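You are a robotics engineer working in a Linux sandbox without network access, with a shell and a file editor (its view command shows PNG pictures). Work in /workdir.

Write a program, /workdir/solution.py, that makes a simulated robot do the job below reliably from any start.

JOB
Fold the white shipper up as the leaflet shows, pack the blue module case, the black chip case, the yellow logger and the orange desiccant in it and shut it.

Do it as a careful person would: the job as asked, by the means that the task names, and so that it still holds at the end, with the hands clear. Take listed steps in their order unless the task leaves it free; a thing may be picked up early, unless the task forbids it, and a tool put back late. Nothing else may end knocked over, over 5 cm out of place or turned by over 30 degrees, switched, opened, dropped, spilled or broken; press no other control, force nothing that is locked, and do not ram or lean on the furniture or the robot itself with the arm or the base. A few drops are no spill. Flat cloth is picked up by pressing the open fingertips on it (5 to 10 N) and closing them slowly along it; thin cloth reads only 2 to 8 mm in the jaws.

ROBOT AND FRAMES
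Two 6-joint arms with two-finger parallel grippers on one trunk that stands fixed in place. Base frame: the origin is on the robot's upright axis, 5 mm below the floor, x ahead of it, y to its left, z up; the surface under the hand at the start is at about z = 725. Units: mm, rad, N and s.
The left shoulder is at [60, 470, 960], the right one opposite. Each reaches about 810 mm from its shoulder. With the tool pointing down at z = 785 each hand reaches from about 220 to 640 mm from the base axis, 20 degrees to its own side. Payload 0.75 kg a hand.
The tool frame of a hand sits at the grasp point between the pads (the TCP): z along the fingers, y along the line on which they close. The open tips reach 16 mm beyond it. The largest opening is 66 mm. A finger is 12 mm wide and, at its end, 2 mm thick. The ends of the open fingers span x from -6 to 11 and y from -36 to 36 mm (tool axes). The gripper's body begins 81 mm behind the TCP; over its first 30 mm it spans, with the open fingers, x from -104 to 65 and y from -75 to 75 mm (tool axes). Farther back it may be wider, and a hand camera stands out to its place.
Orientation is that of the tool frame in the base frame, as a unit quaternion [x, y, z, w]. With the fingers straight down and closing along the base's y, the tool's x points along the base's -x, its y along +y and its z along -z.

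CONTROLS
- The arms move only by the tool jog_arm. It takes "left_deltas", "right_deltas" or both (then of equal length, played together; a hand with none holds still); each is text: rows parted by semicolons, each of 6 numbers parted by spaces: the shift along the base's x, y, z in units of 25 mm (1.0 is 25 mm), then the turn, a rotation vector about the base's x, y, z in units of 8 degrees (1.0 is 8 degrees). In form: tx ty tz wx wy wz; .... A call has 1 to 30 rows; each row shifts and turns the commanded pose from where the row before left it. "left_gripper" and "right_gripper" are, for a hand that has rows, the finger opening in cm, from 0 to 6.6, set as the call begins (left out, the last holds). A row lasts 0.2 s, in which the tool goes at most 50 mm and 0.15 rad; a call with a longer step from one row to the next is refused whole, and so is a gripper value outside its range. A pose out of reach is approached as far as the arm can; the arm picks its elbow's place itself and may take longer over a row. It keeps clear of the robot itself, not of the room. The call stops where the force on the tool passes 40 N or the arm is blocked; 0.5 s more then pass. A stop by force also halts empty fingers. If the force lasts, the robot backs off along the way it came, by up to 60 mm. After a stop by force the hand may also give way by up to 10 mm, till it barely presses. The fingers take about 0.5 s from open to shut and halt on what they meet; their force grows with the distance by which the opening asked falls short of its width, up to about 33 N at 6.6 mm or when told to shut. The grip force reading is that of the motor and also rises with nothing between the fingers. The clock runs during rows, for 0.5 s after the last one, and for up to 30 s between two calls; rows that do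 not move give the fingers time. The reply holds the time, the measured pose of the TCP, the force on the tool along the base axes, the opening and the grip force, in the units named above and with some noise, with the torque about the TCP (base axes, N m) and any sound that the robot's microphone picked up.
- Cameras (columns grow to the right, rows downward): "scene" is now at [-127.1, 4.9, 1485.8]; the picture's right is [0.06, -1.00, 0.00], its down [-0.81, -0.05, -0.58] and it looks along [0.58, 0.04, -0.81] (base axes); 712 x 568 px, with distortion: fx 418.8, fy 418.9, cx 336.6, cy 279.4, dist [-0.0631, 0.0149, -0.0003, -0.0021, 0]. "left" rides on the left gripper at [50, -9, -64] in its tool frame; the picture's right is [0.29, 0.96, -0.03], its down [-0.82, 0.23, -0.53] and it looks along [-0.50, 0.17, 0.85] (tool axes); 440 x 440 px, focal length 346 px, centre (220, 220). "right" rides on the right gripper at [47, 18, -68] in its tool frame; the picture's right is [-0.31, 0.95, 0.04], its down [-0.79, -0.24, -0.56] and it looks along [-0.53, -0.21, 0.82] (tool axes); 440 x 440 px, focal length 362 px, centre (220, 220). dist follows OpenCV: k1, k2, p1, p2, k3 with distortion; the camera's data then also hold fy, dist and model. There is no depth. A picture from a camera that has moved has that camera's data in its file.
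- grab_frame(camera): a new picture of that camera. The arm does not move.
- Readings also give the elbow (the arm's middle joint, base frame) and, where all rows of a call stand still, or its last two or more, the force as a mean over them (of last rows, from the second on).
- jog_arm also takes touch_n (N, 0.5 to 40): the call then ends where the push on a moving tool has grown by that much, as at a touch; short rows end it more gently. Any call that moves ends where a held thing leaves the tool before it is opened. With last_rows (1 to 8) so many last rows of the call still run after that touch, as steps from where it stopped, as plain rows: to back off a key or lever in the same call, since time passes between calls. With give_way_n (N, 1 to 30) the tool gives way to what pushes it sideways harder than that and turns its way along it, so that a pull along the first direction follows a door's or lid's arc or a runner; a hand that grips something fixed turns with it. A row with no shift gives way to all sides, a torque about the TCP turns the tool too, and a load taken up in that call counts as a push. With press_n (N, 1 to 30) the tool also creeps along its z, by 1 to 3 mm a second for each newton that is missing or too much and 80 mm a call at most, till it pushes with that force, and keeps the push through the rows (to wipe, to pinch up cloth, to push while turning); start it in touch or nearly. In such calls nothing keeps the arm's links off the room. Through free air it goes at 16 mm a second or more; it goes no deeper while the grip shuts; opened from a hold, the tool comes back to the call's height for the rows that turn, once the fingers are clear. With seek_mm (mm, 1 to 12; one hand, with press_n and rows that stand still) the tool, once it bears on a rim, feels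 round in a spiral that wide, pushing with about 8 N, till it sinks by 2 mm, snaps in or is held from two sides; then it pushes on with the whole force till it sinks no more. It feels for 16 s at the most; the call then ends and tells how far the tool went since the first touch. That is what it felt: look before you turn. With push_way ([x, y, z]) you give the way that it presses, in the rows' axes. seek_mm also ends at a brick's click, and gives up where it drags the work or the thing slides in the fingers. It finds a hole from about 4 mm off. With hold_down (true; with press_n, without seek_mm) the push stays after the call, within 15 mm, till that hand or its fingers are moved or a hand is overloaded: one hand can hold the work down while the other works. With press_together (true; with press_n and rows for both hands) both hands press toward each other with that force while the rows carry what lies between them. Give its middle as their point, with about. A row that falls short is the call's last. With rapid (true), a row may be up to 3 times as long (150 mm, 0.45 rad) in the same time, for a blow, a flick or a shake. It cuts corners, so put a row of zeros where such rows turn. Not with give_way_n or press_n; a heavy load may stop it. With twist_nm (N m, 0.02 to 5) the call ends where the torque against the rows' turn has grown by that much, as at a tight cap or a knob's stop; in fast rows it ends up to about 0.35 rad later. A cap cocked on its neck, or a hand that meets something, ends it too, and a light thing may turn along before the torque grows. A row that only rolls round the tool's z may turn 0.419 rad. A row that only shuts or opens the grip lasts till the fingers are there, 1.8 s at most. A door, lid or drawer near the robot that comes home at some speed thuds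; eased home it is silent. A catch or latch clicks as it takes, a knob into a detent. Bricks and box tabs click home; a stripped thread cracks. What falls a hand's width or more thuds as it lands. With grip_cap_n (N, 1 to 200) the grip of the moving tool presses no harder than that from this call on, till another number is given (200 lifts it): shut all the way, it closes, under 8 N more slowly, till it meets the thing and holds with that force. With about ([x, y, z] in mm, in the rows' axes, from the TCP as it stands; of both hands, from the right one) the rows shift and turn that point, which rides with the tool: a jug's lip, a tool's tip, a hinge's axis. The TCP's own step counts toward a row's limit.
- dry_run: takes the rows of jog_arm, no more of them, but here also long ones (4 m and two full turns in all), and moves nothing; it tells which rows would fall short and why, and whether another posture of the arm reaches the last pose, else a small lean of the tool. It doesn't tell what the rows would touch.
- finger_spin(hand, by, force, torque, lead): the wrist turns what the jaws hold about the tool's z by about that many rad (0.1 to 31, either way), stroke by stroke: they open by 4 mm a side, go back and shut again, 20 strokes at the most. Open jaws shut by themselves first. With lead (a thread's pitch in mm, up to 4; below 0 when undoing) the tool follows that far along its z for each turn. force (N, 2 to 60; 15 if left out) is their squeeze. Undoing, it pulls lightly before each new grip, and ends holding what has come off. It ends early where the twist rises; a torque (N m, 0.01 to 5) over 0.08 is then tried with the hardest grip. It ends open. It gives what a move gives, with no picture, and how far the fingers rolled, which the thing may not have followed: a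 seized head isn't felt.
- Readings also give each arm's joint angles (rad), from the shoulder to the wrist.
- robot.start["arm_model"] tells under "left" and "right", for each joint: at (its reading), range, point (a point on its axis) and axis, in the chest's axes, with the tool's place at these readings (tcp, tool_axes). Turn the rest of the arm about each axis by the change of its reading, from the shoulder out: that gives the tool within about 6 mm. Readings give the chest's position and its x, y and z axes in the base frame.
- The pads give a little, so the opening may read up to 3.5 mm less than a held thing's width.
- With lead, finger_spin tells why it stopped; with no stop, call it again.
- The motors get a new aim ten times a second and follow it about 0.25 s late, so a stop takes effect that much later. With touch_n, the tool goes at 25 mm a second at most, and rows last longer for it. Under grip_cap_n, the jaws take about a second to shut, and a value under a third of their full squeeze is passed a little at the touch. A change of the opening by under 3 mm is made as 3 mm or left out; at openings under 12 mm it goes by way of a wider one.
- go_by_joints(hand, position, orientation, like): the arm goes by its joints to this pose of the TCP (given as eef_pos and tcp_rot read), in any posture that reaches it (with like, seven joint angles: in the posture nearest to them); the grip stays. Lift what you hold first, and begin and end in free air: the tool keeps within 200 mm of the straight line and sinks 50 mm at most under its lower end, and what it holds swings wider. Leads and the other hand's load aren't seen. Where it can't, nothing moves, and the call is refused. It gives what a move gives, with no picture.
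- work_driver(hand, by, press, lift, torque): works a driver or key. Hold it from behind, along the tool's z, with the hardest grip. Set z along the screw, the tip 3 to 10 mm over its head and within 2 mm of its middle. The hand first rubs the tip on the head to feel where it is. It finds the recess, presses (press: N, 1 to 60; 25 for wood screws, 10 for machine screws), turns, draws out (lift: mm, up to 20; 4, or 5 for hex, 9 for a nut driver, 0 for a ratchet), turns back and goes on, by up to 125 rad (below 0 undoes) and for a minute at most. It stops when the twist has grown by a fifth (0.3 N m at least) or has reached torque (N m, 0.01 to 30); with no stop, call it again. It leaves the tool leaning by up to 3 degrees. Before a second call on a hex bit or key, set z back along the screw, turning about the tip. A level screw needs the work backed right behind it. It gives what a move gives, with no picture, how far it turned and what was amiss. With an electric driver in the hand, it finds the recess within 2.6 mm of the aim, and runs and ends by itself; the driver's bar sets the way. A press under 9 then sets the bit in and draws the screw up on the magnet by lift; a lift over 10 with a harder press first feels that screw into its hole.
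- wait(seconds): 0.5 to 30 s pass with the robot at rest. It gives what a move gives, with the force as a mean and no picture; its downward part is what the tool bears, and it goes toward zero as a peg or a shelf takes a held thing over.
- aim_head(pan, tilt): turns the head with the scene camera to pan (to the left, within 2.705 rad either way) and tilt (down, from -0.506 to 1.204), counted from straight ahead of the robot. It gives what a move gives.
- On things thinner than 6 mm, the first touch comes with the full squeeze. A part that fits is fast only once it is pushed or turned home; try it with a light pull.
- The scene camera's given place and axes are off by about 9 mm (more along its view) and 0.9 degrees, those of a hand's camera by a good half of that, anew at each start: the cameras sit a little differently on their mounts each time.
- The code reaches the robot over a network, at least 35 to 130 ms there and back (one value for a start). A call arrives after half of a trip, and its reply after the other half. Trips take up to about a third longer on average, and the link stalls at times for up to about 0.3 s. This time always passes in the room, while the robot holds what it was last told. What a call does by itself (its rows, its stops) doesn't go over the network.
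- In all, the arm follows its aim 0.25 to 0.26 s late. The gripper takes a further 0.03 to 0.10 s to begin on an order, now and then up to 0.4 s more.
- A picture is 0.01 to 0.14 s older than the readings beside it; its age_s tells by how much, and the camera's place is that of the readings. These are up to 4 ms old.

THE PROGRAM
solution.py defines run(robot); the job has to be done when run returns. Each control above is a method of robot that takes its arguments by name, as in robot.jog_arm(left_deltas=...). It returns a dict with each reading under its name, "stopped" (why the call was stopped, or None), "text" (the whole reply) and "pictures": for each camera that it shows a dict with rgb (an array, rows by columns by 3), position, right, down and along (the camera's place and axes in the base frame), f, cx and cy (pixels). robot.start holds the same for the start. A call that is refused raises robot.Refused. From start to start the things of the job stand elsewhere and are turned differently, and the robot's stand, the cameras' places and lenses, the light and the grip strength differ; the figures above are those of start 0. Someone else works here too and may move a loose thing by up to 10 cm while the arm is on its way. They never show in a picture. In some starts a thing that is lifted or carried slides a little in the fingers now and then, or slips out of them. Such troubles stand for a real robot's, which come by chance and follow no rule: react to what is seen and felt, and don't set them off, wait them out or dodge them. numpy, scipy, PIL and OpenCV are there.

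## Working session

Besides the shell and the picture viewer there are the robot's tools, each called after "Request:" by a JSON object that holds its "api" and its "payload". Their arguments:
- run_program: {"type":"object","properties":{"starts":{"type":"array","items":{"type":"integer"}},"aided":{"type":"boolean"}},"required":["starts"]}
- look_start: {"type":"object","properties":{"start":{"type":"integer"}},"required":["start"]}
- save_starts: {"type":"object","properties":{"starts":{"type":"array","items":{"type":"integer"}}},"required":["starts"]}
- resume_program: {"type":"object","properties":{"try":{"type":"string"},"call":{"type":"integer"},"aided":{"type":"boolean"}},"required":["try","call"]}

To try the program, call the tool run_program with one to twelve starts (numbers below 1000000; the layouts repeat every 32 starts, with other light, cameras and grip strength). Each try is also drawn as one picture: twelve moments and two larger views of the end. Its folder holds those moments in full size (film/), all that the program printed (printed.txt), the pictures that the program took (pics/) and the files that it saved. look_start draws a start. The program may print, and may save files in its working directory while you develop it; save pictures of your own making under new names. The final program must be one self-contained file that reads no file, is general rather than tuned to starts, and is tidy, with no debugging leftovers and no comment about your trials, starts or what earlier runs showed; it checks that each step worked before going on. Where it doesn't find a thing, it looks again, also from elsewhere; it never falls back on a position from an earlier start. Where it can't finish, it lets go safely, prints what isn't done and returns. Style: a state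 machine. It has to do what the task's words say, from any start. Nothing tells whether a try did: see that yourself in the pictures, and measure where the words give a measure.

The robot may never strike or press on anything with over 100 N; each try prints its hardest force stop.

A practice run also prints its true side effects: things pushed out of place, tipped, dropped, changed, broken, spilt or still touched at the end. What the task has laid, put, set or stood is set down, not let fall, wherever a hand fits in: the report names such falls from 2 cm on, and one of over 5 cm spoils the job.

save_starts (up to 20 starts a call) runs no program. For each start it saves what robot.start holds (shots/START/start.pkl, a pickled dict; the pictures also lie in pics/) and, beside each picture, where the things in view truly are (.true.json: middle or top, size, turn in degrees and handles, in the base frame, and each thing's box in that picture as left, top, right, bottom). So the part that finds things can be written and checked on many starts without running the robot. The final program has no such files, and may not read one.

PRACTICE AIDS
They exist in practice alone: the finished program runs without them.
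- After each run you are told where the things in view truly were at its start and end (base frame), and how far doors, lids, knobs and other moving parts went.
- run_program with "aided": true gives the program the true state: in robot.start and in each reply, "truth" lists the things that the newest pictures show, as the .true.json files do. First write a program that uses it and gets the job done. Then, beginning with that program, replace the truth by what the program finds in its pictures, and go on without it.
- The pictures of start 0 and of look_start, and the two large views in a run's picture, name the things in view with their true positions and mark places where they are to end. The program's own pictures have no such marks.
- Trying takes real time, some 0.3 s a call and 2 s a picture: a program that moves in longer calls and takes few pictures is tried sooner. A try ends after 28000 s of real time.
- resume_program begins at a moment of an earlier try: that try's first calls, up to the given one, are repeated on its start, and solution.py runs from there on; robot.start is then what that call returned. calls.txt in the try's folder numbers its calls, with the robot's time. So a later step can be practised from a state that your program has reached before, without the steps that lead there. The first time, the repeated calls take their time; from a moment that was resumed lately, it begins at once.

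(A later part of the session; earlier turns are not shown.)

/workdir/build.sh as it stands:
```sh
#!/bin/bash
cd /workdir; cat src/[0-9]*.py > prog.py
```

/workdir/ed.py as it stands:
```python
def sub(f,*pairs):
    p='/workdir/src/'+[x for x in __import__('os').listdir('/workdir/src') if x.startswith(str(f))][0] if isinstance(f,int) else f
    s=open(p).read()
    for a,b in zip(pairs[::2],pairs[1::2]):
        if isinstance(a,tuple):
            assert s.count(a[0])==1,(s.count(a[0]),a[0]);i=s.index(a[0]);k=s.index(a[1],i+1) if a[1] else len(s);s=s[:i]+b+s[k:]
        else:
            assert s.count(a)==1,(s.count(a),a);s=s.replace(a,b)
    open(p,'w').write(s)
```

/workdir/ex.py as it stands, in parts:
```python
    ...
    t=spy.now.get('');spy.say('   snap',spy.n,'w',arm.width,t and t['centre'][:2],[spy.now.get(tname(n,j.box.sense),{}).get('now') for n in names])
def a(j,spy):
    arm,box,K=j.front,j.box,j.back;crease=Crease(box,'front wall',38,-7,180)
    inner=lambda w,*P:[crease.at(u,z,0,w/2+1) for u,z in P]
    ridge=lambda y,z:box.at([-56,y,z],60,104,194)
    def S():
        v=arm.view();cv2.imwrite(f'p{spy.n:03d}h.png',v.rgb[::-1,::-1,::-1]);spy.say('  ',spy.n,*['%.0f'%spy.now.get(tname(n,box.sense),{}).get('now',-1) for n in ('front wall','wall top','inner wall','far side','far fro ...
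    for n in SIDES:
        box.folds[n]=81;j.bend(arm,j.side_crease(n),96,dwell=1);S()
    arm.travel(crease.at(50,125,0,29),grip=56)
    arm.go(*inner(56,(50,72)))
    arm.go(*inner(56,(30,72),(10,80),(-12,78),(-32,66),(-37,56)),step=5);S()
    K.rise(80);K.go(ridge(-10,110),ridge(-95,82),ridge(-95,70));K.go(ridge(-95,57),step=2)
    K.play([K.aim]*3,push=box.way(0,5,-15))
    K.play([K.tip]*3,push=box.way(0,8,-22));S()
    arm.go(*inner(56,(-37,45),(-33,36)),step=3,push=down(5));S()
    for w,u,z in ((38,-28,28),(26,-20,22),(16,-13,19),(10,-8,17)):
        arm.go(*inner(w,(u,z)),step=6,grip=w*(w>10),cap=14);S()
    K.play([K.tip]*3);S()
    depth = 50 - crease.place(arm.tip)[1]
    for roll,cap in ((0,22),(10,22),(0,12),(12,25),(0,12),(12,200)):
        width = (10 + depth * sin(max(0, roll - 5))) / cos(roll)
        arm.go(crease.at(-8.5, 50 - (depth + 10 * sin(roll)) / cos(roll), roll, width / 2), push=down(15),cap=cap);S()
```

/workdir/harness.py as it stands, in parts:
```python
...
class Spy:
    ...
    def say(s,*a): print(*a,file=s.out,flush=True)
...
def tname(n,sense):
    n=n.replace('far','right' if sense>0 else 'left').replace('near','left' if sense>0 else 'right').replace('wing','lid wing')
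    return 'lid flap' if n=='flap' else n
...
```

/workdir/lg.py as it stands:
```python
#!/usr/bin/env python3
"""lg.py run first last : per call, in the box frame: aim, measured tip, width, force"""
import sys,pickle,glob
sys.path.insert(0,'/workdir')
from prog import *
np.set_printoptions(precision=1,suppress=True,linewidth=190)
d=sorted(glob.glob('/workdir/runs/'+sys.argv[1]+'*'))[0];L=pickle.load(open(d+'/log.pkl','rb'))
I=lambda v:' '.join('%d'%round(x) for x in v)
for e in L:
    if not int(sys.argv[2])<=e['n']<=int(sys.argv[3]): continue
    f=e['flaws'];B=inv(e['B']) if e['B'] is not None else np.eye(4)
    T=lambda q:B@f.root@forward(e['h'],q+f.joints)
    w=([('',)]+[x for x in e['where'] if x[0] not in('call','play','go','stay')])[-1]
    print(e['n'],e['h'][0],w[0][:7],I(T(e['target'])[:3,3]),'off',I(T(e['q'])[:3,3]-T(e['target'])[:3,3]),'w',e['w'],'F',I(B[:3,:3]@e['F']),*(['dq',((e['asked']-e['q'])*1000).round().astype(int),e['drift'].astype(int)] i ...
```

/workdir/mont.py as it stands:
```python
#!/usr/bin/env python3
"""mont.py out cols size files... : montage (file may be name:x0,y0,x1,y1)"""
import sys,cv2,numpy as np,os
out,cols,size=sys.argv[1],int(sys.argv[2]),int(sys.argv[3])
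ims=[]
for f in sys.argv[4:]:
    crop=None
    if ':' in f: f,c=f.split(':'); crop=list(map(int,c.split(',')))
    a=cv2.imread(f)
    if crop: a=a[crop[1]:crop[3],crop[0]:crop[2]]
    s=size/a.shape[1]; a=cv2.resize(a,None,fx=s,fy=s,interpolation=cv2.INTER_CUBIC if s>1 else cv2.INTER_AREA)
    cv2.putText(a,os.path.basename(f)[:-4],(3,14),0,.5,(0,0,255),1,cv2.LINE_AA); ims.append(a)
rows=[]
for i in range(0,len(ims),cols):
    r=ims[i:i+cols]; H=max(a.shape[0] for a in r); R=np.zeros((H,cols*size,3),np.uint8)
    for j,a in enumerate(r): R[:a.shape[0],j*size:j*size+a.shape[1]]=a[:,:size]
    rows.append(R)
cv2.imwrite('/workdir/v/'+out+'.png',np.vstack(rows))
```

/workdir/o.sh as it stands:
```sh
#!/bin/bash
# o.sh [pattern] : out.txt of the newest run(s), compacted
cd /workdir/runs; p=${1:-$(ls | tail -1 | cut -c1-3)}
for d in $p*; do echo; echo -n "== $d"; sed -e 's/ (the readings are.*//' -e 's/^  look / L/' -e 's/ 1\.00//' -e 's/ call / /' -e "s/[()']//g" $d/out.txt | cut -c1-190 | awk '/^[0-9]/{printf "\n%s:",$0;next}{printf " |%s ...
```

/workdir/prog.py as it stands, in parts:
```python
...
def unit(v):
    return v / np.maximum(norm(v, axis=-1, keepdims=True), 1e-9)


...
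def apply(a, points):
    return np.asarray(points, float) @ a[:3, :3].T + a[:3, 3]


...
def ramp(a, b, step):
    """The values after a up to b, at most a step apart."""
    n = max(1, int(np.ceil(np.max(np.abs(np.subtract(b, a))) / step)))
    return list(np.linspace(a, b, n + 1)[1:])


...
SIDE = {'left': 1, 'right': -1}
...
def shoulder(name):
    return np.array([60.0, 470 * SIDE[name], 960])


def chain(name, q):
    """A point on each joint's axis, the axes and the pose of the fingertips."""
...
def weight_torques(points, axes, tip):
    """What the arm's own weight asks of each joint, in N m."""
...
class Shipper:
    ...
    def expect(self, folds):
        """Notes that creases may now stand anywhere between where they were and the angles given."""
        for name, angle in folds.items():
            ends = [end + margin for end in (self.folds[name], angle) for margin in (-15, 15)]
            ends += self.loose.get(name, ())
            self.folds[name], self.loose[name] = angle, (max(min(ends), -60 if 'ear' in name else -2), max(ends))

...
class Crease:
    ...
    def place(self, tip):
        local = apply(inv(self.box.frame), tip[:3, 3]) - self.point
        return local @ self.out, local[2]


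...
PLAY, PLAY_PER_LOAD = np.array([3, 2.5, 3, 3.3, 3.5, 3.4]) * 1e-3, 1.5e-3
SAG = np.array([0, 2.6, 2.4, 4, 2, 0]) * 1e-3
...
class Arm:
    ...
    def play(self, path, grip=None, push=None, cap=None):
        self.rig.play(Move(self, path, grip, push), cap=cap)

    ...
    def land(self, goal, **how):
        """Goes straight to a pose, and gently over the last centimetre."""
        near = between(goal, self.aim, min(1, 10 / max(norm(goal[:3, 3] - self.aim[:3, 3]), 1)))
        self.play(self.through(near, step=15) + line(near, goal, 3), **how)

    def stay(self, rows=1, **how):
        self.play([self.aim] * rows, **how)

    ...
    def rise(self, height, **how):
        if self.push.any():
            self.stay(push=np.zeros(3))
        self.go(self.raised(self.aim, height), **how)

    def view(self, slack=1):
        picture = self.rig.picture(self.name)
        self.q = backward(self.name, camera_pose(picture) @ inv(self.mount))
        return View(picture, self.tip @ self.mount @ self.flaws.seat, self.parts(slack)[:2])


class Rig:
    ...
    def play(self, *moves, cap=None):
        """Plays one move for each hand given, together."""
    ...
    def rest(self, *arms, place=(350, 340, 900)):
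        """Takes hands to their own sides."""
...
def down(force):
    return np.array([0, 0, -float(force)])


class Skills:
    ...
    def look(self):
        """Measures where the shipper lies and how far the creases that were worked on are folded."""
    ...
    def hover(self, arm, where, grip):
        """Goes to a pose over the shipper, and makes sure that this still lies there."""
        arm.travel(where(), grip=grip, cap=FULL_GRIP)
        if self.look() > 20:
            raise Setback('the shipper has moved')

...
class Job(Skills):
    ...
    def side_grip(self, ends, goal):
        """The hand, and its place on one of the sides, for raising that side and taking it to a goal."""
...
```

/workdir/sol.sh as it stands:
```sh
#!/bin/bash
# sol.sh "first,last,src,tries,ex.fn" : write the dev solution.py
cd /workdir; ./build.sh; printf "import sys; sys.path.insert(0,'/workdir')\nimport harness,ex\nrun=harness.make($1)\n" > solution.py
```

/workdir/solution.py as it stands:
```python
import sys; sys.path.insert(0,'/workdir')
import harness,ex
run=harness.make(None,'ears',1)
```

```bash
cd /workdir && python3 - <<'E'
from ed import sub
sub('ex.py',("def a(j,spy):",None),'''def a(j,spy):
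  box=j.box;rig=j.rig;call=spy.r.jog_arm
  for cap,tilt in ((7,-2.6),(16,-2.6)):
    arm,crease=j.side_grip(['far side'],box.frame);inset=11.6;reach=crease.length;inward=-box.way(*crease.out);other=j.back if arm is j.front else j.front
    def S():
        v=arm.view();cv2.imwrite(f'p{spy.n:03d}h.png',v.rgb[::-1,::-1,::-1]);t=spy.now.get(tname('far side',box.sense),{})
        T=inv(box.frame)@arm.tip;P=apply(T,[[0,s*arm.width/2,0] for s in(1,-1)]);a,b=P[np.argsort(P[:,0])]
        spy.say('  ',spy.n,'u%.1f z%.1f %.1f w%.1f'%(a[0]-101.5,a[2],b[2],arm.width),t.get('now'),t.get('centre',[0])[0])
    j.hover(arm, lambda: crease.at(-inset, 75, tilt, OPEN / 2), OPEN)
    arm.land(crease.at(-inset, 3, tilt, OPEN / 2));arm.stay(4, push=down(21));S()
    u = crease.place(arm.tip)[0] - arm.width / 2
    arm.play([crease.at(u, CARD, tilt, width / 2) for width in np.linspace(OPEN - 2, reach - u, 3)],grip=reach - u - 3, cap=24, push=down(21) + 2 * inward);S()
    u = crease.place(arm.tip)[0] - arm.width / 2;w=arm.width
    arm.stay(3,grip=w-7,cap=cap);S()
    for r in (-1.5,0,3): arm.play([crease.at(u, CARD, r, w / 2)]);S()
    arm.stay(push=down(0),grip=66,cap=24);arm.rise(70);j.rig.rest(arm);box.expect({'far side':5});j.look()
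''')
E
./sol.sh "'077_start39/96','sides',1,ex.a"
```

```text
(no output)
```

Request:
{"api": "resume_program", "payload": {"try": "077_start39", "call": 96, "aided": true}}

```text
start 39: the program ran to its end; ended at 260 s after 38 calls; force stops 0; side effects: none; picture: runs/078_start39/film.png
truly, at the start (base frame, mm): white shipper middle [443.0, -56.0, 717.0], turned 11.0 degrees; blue module case middle [545.0, -388.0, 723.0], turned -109.0 degrees; white shipper inside top [443.0, -55.0, 718.0], turned 11.0 degrees; black chip case middle [335.0, 446.0, 724.0], turned 71.0 degrees; yellow logger middle [459.0, -474.0, 724.0], turned 98.0 degrees; orange desiccant middle [458.0, 402.0, 724.0], turned -28.0 degrees; white shipper left front ear middle [340.0, -190.0, 717.0], turned to -0.0 degrees (shut 90.0, open 0.0); white shipper front wall middle [463.0, -166.0, 717.0], turned to -0.0 degrees (shut 90.0, open 0.0); white shipper wall top middle [469.0, -193.0, 717.0], turned to -0.0 degrees (shut 90.0, open 0.0); white shipper inner wall middle [474.0, -220.0, 717.0], turned to -0.0 degrees (shut 90.0, open 0.0); white shipper left side middle [319.0, -80.0, 717.0], turned to 0.0 degrees (shut 90.0, open 0.0); white shipper right front ear middle [587.0, -144.0, 717.0], turned to -0.0 degrees (shut 90.0, open 0.0); white shipper left back ear middle [299.0, 29.0, 717.0], turned to 0.0 degrees (shut 90.0, open 0.0); white shipper left lid wing middle [288.0, 139.0, 717.0], turned to 0.0 degrees (shut 90.0, open 0.0); white shipper lid middle [403.0, 157.0, 717.0], turned to 0.0 degrees (shut 90.0, open 0.0); white shipper back wall middle [422.0, 53.0, 717.0], turned to -0.0 degrees (shut 90.0, open 0.0)
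truly, at the end (base frame, mm): white shipper middle [400.0, -61.0, 717.0], turned -2.0 degrees; blue module case middle [545.0, -388.0, 723.0], turned -109.0 degrees; white shipper inside top [400.0, -59.0, 718.0], turned -2.0 degrees; black chip case middle [335.0, 446.0, 724.0], turned 71.0 degrees; yellow logger middle [459.0, -474.0, 724.0], turned 98.0 degrees; orange desiccant middle [458.0, 402.0, 724.0], turned -28.0 degrees; white shipper lid flap middle [413.0, 257.0, 717.0], turned to 0.0 degrees (shut 90.0, open 0.0); white shipper inner wall middle [392.0, -227.0, 717.0], turned to -0.0 degrees (shut 90.0, open 0.0); white shipper wall top middle [394.0, -200.0, 717.0], turned to -0.0 degrees (shut 90.0, open 0.0); white shipper left front ear middle [277.0, -168.0, 735.0], turned to 0.0 degrees (shut 90.0, open 0.0); white shipper front wall middle [395.0, -172.0, 717.0], turned to 0.0 degrees (shut 90.0, open 0.0); white shipper left lid wing middle [293.0, 164.0, 717.0], turned to 0.0 degrees (shut 90.0, open 0.0); white shipper lid middle [409.0, 156.0, 717.0], turned to -0.0 degrees (shut 90.0, open 0.0); white shipper right front ear middle [521.0, -179.0, 717.0], turned to 0.2 degrees (shut 90.0, open 0.0); white shipper right lid wing middle [525.0, 154.0, 717.0], turned to 0.3 degrees (shut 90.0, open 0.0); white shipper left side middle [281.0, -56.0, 735.0], turned to 47.0 degrees (shut 90.0, open 0.0)
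truly, parts that move: white shipper left front ear turns from 90 (shut) to 0 (open) degrees: -0 at the start, -0 to -0 on the way, 0 at the end; white shipper front wall turns from 90 (shut) to 0 (open) degrees: -0 at the start, -0 to 0.2 on the way, 0 at the end; white shipper wall top turns from 90 (shut) to 0 (open) degrees: -0 at the start, -0 to -0 on the way, -0 at the end; white shipper inner wall turns from 90 (shut) to 0 (open) degrees: -0 at the start, -0 to -0 on the way, -0 at the end; white shipper left side turns from 90 (shut) to 0 (open) degrees: 0 at the start, 0 to 88.3 on the way, 47 at the end; white shipper right front ear turns from 90 (shut) to 0 (open) degrees: -0 at the start, -0 to 0.2 on the way, 0.2 at the end; white shipper left back ear turns from 90 (shut) to 0 (open) degrees: 0 at the start, 0 to 0 on the way, 0 at the end; white shipper left lid wing turns from 90 (shut) to 0 (open) degrees: 0 at the start, 0 to 0 on the way, 0 at the end
```

```bash
cd /workdir && ./o.sh; cd runs/078*; ../../mont.py a 3 440 $(ls p*h.png | sed -n '1p;2p;6p')
```

```text
== 078_start39
96 sides: |   101 u-10.4 z4.1 1.7 w66.0 0.4 543.0 |   103 u-11.4 z4.2 2.1 w57.9 0.4 541.0 |   105 u-12.0 z4.1 1.6 w57.6 -0.0 540.0 |   107 u-13.4 z4.1 3.0 w57.0 1.4 539.0 |   109 u-13.6 z4.3 4.0 w57.0 2.5 538.0 |   111 u-13.6 z4.2 6.7 w57.0 5.8 538.0 | L115 fs=1 |   120 u-9.0 z4.2 2.1 w66.0 0.5 536.0 |   122 u-9.5 z4.3 1.8 w56.1 0.1 533.0 |   124 u-8.1 z4.3 2.1 w52.5 0.3 532.0 |   126 u-8.6 z4.3 2.9 w51.9 1.2 531.0 |   128 u-8.9 z4.4 4.5 w51.3 2.7 530.0 |   130 u-9.4 z4.4 6.8 w51.0 5.3 529.0 | L134 fs=1
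```

View /workdir/v/a.png

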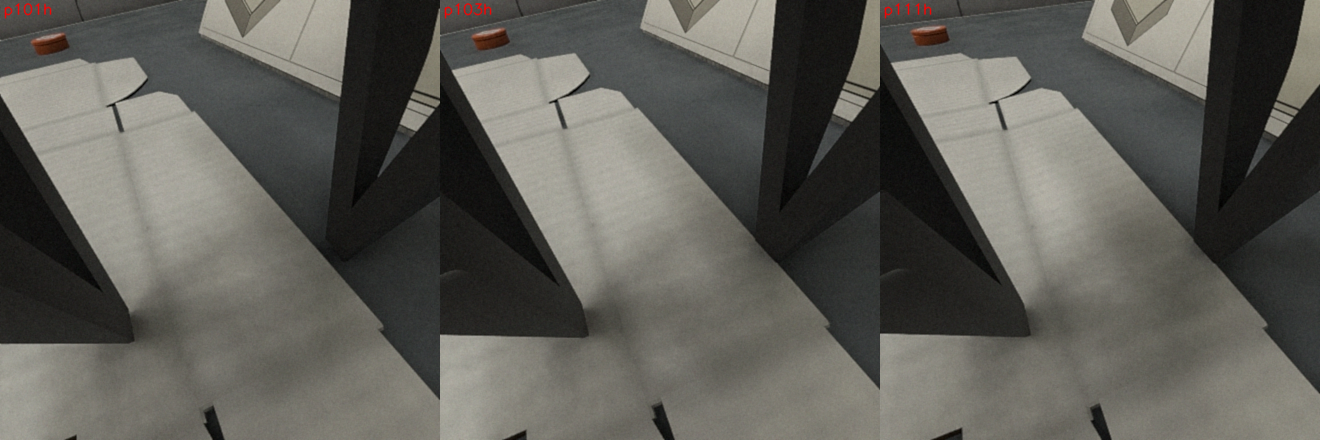

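```bash
cd /workdir && python3 - <<'E'
from ed import sub
sub('ex.py',"for cap,tilt in ((7,-2.6),(16,-2.6)):","for cap,tilt,pause in ((7,-2.6,0),(7,-2.6,1),(11,-2.6,1)):","push=down(21));S()","push=down(21))",
("    arm.stay(3,grip=w-7","    arm.stay(push=down(0)"),'''    if pause: arm.stay(2,grip=w-7,cap=cap)
    for R in (ramp(tilt,0,.6)+ramp(0,7.5,2.5),ramp(7.5,15,2.5),ramp(15,25,2.5),ramp(25,35,2.5)): arm.play([crease.at(u, CARD, r, w / 2) for r in R],grip=w-7,cap=cap);S()
''')
E
./sol.sh "'077_start39/96','sides',1,ex.a"
```

```text
(no output)
```

Request:
{"api": "resume_program", "payload": {"try": "077_start39", "call": 96, "aided": true}}

```text
start 39: the program ran to its end; ended at 297 s after 56 calls; force stops 0; side effects: none; picture: runs/079_start39/film.png
truly, at the start (base frame, mm): white shipper middle [443.0, -56.0, 717.0], turned 11.0 degrees; blue module case middle [545.0, -388.0, 723.0], turned -109.0 degrees; white shipper inside top [443.0, -55.0, 718.0], turned 11.0 degrees; black chip case middle [335.0, 446.0, 724.0], turned 71.0 degrees; yellow logger middle [459.0, -474.0, 724.0], turned 98.0 degrees; orange desiccant middle [458.0, 402.0, 724.0], turned -28.0 degrees; white shipper left front ear middle [340.0, -190.0, 717.0], turned to -0.0 degrees (shut 90.0, open 0.0); white shipper front wall middle [463.0, -166.0, 717.0], turned to -0.0 degrees (shut 90.0, open 0.0); white shipper wall top middle [469.0, -193.0, 717.0], turned to -0.0 degrees (shut 90.0, open 0.0); white shipper inner wall middle [474.0, -220.0, 717.0], turned to -0.0 degrees (shut 90.0, open 0.0); white shipper left side middle [319.0, -80.0, 717.0], turned to 0.0 degrees (shut 90.0, open 0.0); white shipper right front ear middle [587.0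, -144.0, 717.0], turned to -0.0 degrees (shut 90.0, open 0.0); white shipper left back ear middle [299.0, 29.0, 717.0], turned to 0.0 degrees (shut 90.0, open 0.0); white shipper left lid wing middle [288.0, 139.0, 717.0], turned to 0.0 degrees (shut 90.0, open 0.0); white shipper lid middle [403.0, 157.0, 717.0], turned to 0.0 degrees (shut 90.0, open 0.0); white shipper back wall middle [422.0, 53.0, 717.0], turned to -0.0 degrees (shut 90.0, open 0.0)
truly, at the end (base frame, mm): white shipper middle [395.0, -65.0, 717.0], turned -4.0 degrees; blue module case middle [545.0, -388.0, 723.0], turned -109.0 degrees; white shipper inside top [395.0, -63.0, 718.0], turned -4.0 degrees; black chip case middle [335.0, 446.0, 724.0], turned 71.0 degrees; yellow logger middle [459.0, -474.0, 724.0], turned 98.0 degrees; orange desiccant middle [458.0, 402.0, 724.0], turned -28.0 degrees; white shipper lid flap middle [415.0, 254.0, 717.0], turned to 0.0 degrees (shut 90.0, open 0.0); white shipper inner wall middle [385.0, -231.0, 717.0], turned to -0.0 degrees (shut 90.0, open 0.0); white shipper wall top middle [387.0, -203.0, 717.0], turned to -0.0 degrees (shut 90.0, open 0.0); white shipper left front ear middle [270.0, -170.0, 735.0], turned to 0.0 degrees (shut 90.0, open 0.0); white shipper front wall middle [388.0, -176.0, 717.0], turned to 0.0 degrees (shut 90.0, open 0.0); white shipper left lid wing middle [293.0, 163.0, 717.0], turned to 0.0 degrees (shut 90.0, open 0.0); white shipper lid middle [409.0, 152.0, 717.0], turned to 0.0 degrees (shut 90.0, open 0.0); white shipper right front ear middle [514.0, -185.0, 717.0], turned to 0.2 degrees (shut 90.0, open 0.0); white shipper right lid wing middle [525.0, 148.0, 717.0], turned to 0.3 degrees (shut 90.0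, open 0.0); white shipper left side middle [277.0, -57.0, 735.0], turned to 46.8 degrees (shut 90.0, open 0.0)
truly, parts that move: white shipper left front ear turns from 90 (shut) to 0 (open) degrees: -0 at the start, -0 to -0 on the way, 0 at the end; white shipper front wall turns from 90 (shut) to 0 (open) degrees: -0 at the start, -0 to 0.1 on the way, 0 at the end; white shipper wall top turns from 90 (shut) to 0 (open) degrees: -0 at the start, -0 to -0 on the way, -0 at the end; white shipper inner wall turns from 90 (shut) to 0 (open) degrees: -0 at the start, -0 to -0 on the way, -0 at the end; white shipper left side turns from 90 (shut) to 0 (open) degrees: 0 at the start, 0 to 47.3 on the way, 46.8 at the end; white shipper right front ear turns from 90 (shut) to 0 (open) degrees: -0 at the start, -0 to 0.2 on the way, 0.2 at the end; white shipper left back ear turns from 90 (shut) to 0 (open) degrees: 0 at the start, 0 to 0 on the way, 0 at the end; white shipper left lid wing turns from 90 (shut) to 0 (open) degrees: 0 at the start, 0 to 0 on the way, 0 at the end
```

```bash
cd /workdir && ./o.sh
```

```text
== 079_start39
96 sides: |   102 u-11.7 z4.1 1.8 w58.5 0.5 541.0 |   104 u-13.1 z4.5 11.4 w55.2 10.4 537.0 |   106 u-13.7 z4.4 16.8 w51.6 0.0 537.0 |   108 u-13.8 z5.0 25.5 w51.3 0.0 537.0 |   110 u-14.3 z4.9 33.6 w51.3 0.0 537.0 | L114 fs=1 |   120 u-11.1 z4.3 2.0 w57.0 0.0 533.0 |   123 u-13.2 z4.4 11.1 w55.2 10.5 530.0 |   125 u-13.8 z4.8 17.3 w52.2 0.0 529.0 |   127 u-14.0 z4.9 24.2 w48.0 0.0 529.0 |   129 u-14.4 z4.8 31.7 w48.0 0.0 529.0 | L133 fs=1 |   139 u-11.9 z4.3 2.0 w59.1 0.0 526.0 |   142 u-13.4 z4.4 11.2 w56.1 10.3 522.0 |   144 u-13.9 z4.7 17.6 w52.5 -0.0 522.0 |   146 u-14.1 z5.0 26.1 w52.2 -0.0 522.0 |   148 u-14.5 z4.9 34.2 w51.9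 0.0 522.0 | L152 fs=1
```

```bash
cd /workdir && ./lg.py 079 100 107 1; ./lg.py 077 67 69 1; ./lg.py 075 305 307 1
```

```text
100 r  123 -55 2 off 0 1 1 w 66.0 F 10 6 22 dq [  0  31  11 -17   1  -7] [ 1  1 -1  1 -1 -1]
101 r  120 -55 2 off -1 -1 2 w 58.5 F 13 8 13 dq [  8  25  -4  -8  22 -10] [ 1 -1  1  1 -1 -1]
103 r  119 -55 7 off -3 -3 1 w 55.2 F 11 6 14 dq [11 20 10 -1 12 -9] [ 1 -1  1 -1 -1  1]
105 r  118 -55 11 off -5 -3 1 w 51.6 F 7 4 16 dq [11 19 18 -3  2 -6] [ 1 -1  1 -1 -1  1]
107 r  116 -55 15 off -5 -4 0 w 51.3 F 5 4 18 dq [12 19 23 -8 -1  7] [ 1 -1  1 -1 -1  1]
67 r pinch -123 -55 2 off 0 1 1 w 66.0 F -3 -3 20 dq [ 2 20  0 -6  2  2] [ 1  1 -1  1 -1 -1]
68 r pinch -120 -55 2 off -1 1 1 w 59.7 F -9 -4 21 dq [-14  21  -4   1   0  -9] [-1  1 -1  1  1 -1]
69 r pinch -115 -55 19 off 1 1 1 w 55.5 F -10 -4 24 dq [-18  22  -9 -13 -10   3] [-1  1 -1  1  1  1]
305 r pinch 114 228 2 off 1 -3 0 w 65.5 F 1 -1 25 dq [ 1 33 18 -4 -1  0] [ 1  1 -1  1 -1 -1]
306 r pinch 110 228 2 off -3 -1 -1 w 53.3 F 12 -8 13 dq [ 6 12 15  4  8  1] [ 1 -1  1  1 -1  1]
307 r pinch 101 228 17 off -5 2 -1 w 46.4 F 1 0 20 dq [  8  17  23  -7 -14  37] [ 1 -1  1 -1 -1  1]
```

```bash
cd /workdir && cat > t8.py <<'E'
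import pickle,glob
from prog import *
np.set_printoptions(precision=2,suppress=True,linewidth=190)
for d in ('077_start39','068_start10','068_start4','067_start2','064_start1'):
  L=pickle.load(open(f'runs/{d}/log.pkl','rb'))
  for h in SIDE:
    E=[e for e in L if e['h']==h and not e['push'].any() and any(w[0] in('travel','rest') for w in e['where'])]
    G=np.array([weight_torques(*chain(h,e['q'])) for e in E]);D=np.array([e['drift'] for e in E]);Y=np.array([e['asked']-e['q'] for e in E])+SAG*G;X=(PLAY+PLAY_PER_LOAD*abs(G))*D
    R=[np.linalg.lstsq(np.c_[X[:,k],X[:,k]*0+1e-3],Y[:,k],rcond=None)[0] for k in range(6)]
    print(d[4:],h[0],len(E),np.array(R)[:,0],np.array(R)[1:3,1].round())
E
python3 t8.py
```

```text
start39 l 18 [0.96 0.99 0.74 0.76 0.86 0.95] [ 2. -3.]
start39 r 34 [0.67 1.09 1.14 0.85 1.11 0.62] [ 4. -5.]
start10 l 46 [1.43 1.22 0.99 1.98 1.62 3.96] [-4.  3.]
start10 r 30 [3.34 1.73 1.19 5.27 3.04 9.24] [-4.  2.]
start4 l 21 [0.44 0.99 0.71 0.74 1.02 0.54] [-0. -1.]
start4 r 20 [ 6.2   1.78  1.39  4.81  3.45 10.47] [-1.  1.]
start2 l 22 [1.48 1.37 1.27 2.05 1.55 9.16] [-4.  2.]
start2 r 44 [0.71 1.08 0.95 1.24 0.61 1.87] [ 2. -1.]
start1 l 18 [ 6.21  2.37  2.15  5.13  2.81 15.25] [-2. -2.]
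start1 r 24 [ 4.87  1.34  1.23  6.34  5.28 13.16] [ 2. -1.]
```

```bash
cd /workdir && python3 - <<'E'
from ed import sub
sub('ex.py',"for cap,tilt,pause in ((7,-2.6,0),(7,-2.6,1),(11,-2.6,1)):","for cap,tilt,N,back in ((7,-2.6,21,7),(7,-2.6,31,0),(12,-2.6,31,5)):\n    if box.folds['far side']>8: break",
("    if pause:","    arm.stay(push=down(0)"),'''    arm.stay(1,push=down(N)-back*unit((shoulder(arm.name)-arm.aim[:3,3])*[1,1,0]))
    for R in (ramp(tilt,0,.6)+ramp(0,7.5,2.5),[10],[12.5],[15],ramp(15,35,2.5)): arm.play([crease.at(u, CARD, r, w / 2) for r in R],grip=w-7,cap=cap);S()
''')
E
./sol.sh "'077_start39/96','sides',1,ex.a"
```

```text
(no output)
```

Request:
{"api": "resume_program", "payload": {"try": "077_start39", "call": 96, "aided": true}}

```text
start 39: the program ran to its end; ended at 266 s after 42 calls; force stops 0; side effects: none; picture: runs/080_start39/film.png
truly, at the start (base frame, mm): white shipper middle [443.0, -56.0, 717.0], turned 11.0 degrees; blue module case middle [545.0, -388.0, 723.0], turned -109.0 degrees; white shipper inside top [443.0, -55.0, 718.0], turned 11.0 degrees; black chip case middle [335.0, 446.0, 724.0], turned 71.0 degrees; yellow logger middle [459.0, -474.0, 724.0], turned 98.0 degrees; orange desiccant middle [458.0, 402.0, 724.0], turned -28.0 degrees; white shipper left front ear middle [340.0, -190.0, 717.0], turned to -0.0 degrees (shut 90.0, open 0.0); white shipper front wall middle [463.0, -166.0, 717.0], turned to -0.0 degrees (shut 90.0, open 0.0); white shipper wall top middle [469.0, -193.0, 717.0], turned to -0.0 degrees (shut 90.0, open 0.0); white shipper inner wall middle [474.0, -220.0, 717.0], turned to -0.0 degrees (shut 90.0, open 0.0); white shipper left side middle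 [319.0, -80.0, 717.0], turned to 0.0 degrees (shut 90.0, open 0.0); white shipper right front ear middle [587.0, -144.0, 717.0], turned to -0.0 degrees (shut 90.0, open 0.0); white shipper left back ear middle [299.0, 29.0, 717.0], turned to 0.0 degrees (shut 90.0, open 0.0); white shipper left lid wing middle [288.0, 139.0, 717.0], turned to 0.0 degrees (shut 90.0, open 0.0); white shipper lid middle [403.0, 157.0, 717.0], turned to 0.0 degrees (shut 90.0, open 0.0); white shipper back wall middle [422.0, 53.0, 717.0], turned to -0.0 degrees (shut 90.0, open 0.0)
truly, at the end (base frame, mm): white shipper middle [407.0, -62.0, 717.0], turned -1.0 degrees; blue module case middle [545.0, -388.0, 723.0], turned -109.0 degrees; white shipper inside top [407.0, -60.0, 718.0], turned -1.0 degrees; black chip case middle [335.0, 446.0, 724.0], turned 71.0 degrees; yellow logger middle [459.0, -474.0, 724.0], turned 98.0 degrees; orange desiccant middle [458.0, 402.0, 724.0], turned -28.0 degrees; white shipper lid flap middle [415.0, 257.0, 717.0], turned to 0.0 degrees (shut 90.0, open 0.0); white shipper inner wall middle [403.0, -228.0, 717.0], turned to -0.0 degrees (shut 90.0, open 0.0); white shipper wall top middle [404.0, -201.0, 717.0], turned to -0.0 degrees (shut 90.0, open 0.0); white shipper left front ear middle [286.0, -171.0, 735.0], turned to 0.0 degrees (shut 90.0, open 0.0); white shipper front wall middle [404.0, -173.0, 717.0], turned to 0.1 degrees (shut 90.0, open 0.0); white shipper left lid wing middle [297.0, 162.0, 717.0], turned to 0.0 degrees (shut 90.0, open 0.0); white shipper lid middle [413.0, 156.0, 717.0], turned to -0.0 degrees (shut 90.0, open 0.0); white shipper right front ear middle [530.0, -177.0, 722.0], turned to 0.2 degrees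 (shut 90.0, open 0.0); white shipper right lid wing middle [529.0, 156.0, 717.0], turned to 0.3 degrees (shut 90.0, open 0.0); white shipper left side middle [289.0, -59.0, 735.0], turned to 47.0 degrees (shut 90.0, open 0.0)
truly, parts that move: white shipper left front ear turns from 90 (shut) to 0 (open) degrees: -0 at the start, -0 to -0 on the way, 0 at the end; white shipper front wall turns from 90 (shut) to 0 (open) degrees: -0 at the start, -0 to 0.1 on the way, 0.1 at the end; white shipper wall top turns from 90 (shut) to 0 (open) degrees: -0 at the start, -0 to -0 on the way, -0 at the end; white shipper inner wall turns from 90 (shut) to 0 (open) degrees: -0 at the start, -0 to -0 on the way, -0 at the end; white shipper left side turns from 90 (shut) to 0 (open) degrees: 0 at the start, 0 to 47.3 on the way, 47 at the end; white shipper right front ear turns from 90 (shut) to 0 (open) degrees: -0 at the start, -0 to 0.2 on the way, 0.2 at the end; white shipper left back ear turns from 90 (shut) to 0 (open) degrees: 0 at the start, 0 to 0 on the way, 0 at the end; white shipper left lid wing turns from 90 (shut) to 0 (open) degrees: 0 at the start, 0 to 0 on the way, 0 at the end
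```

```bash
cd /workdir && ./o.sh
```

```text
== 080_start39
96 sides: |   102 u-11.7 z4.1 1.8 w58.5 0.5 541.0 |   105 u-9.1 z4.3 11.4 w51.6 0.1 541.0 |   107 u-9.2 z4.4 13.3 w51.6 0.1 541.0 |   109 u-9.4 z4.6 15.8 w51.3 0.1 541.0 |   111 u-9.6 z4.9 18.1 w51.0 0.1 541.0 |   113 u-10.1 z5.0 33.8 w50.4 0.1 541.0 | L117 fs=0 |   123 u-11.2 z4.1 1.7 w56.7 -0.0 536.0 |   126 u-12.4 z4.4 11.7 w56.1 11.6 535.0 |   128 u-12.8 z4.6 14.1 w55.8 14.2 534.0 |   130 u-12.9 z4.5 15.9 w55.5 16.4 533.0 |   132 u-13.2 z4.7 18.3 w55.5 19.0 533.0 |   134 u-13.5 z5.2 32.7 w49.2 12.3 534.0 | L138 fs=13
```

```bash
cd /workdir && wc -l src/*.py && cat sol.sh ex.py | head -150
```

```text
  182 src/1_kin.py
  208 src/2_model.py
  303 src/3_vision.py
  254 src/4_motion.py
   76 src/5_plan.py
  217 src/6_skills.py
  401 src/7_job.py
 1641 total
#!/bin/bash
# sol.sh "first,last,src,tries,ex.fn" : write the dev solution.py
cd /workdir; ./build.sh; printf "import sys; sys.path.insert(0,'/workdir')\nimport harness,ex\nrun=harness.make($1)\n" > solution.py
from harness import *
def snap(j,spy,arm,*names):
    v=arm.view();cv2.imwrite(f'p{spy.n:03d}h.png',v.rgb[::-1,::-1,::-1]);pickle.dump((v,j.box),open(f'hand{spy.n:03d}.pkl','wb'))
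    t=spy.now.get('');spy.say('   snap',spy.n,'w',arm.width,t and t['centre'][:2],[spy.now.get(tname(n,j.box.sense),{}).get('now') for n in names])
def a(j,spy):
  box=j.box;rig=j.rig;call=spy.r.jog_arm
  for cap,tilt,N,back in ((7,-2.6,21,7),(7,-2.6,31,0),(12,-2.6,31,5)):
    if box.folds['far side']>8: break
    arm,crease=j.side_grip(['far side'],box.frame);inset=11.6;reach=crease.length;inward=-box.way(*crease.out);other=j.back if arm is j.front else j.front
    def S():
        v=arm.view();cv2.imwrite(f'p{spy.n:03d}h.png',v.rgb[::-1,::-1,::-1]);t=spy.now.get(tname('far side',box.sense),{})
        T=inv(box.frame)@arm.tip;P=apply(T,[[0,s*arm.width/2,0] for s in(1,-1)]);a,b=P[np.argsort(P[:,0])]
        spy.say('  ',spy.n,'u%.1f z%.1f %.1f w%.1f'%(a[0]-101.5,a[2],b[2],arm.width),t.get('now'),t.get('centre',[0])[0])
    j.hover(arm, lambda: crease.at(-inset, 75, tilt, OPEN / 2), OPEN)
    arm.land(crease.at(-inset, 3, tilt, OPEN / 2));arm.stay(4, push=down(21))
    u = crease.place(arm.tip)[0] - arm.width / 2
    arm.play([crease.at(u, CARD, tilt, width / 2) for width in np.linspace(OPEN - 2, reach - u, 3)],grip=reach - u - 3, cap=24, push=down(21) + 2 * inward);S()
    u = crease.place(arm.tip)[0] - arm.width / 2;w=arm.width
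    arm.stay(1,push=down(N)-back*unit((shoulder(arm.name)-arm.aim[:3,3])*[1,1,0]))
    for R in (ramp(tilt,0,.6)+ramp(0,7.5,2.5),[10],[12.5],[15],ramp(15,35,2.5)): arm.play([crease.at(u, CARD, r, w / 2) for r in R],grip=w-7,cap=cap);S()
    arm.stay(push=down(0),grip=66,cap=24);arm.rise(70);j.rig.rest(arm);box.expect({'far side':5});j.look()
```

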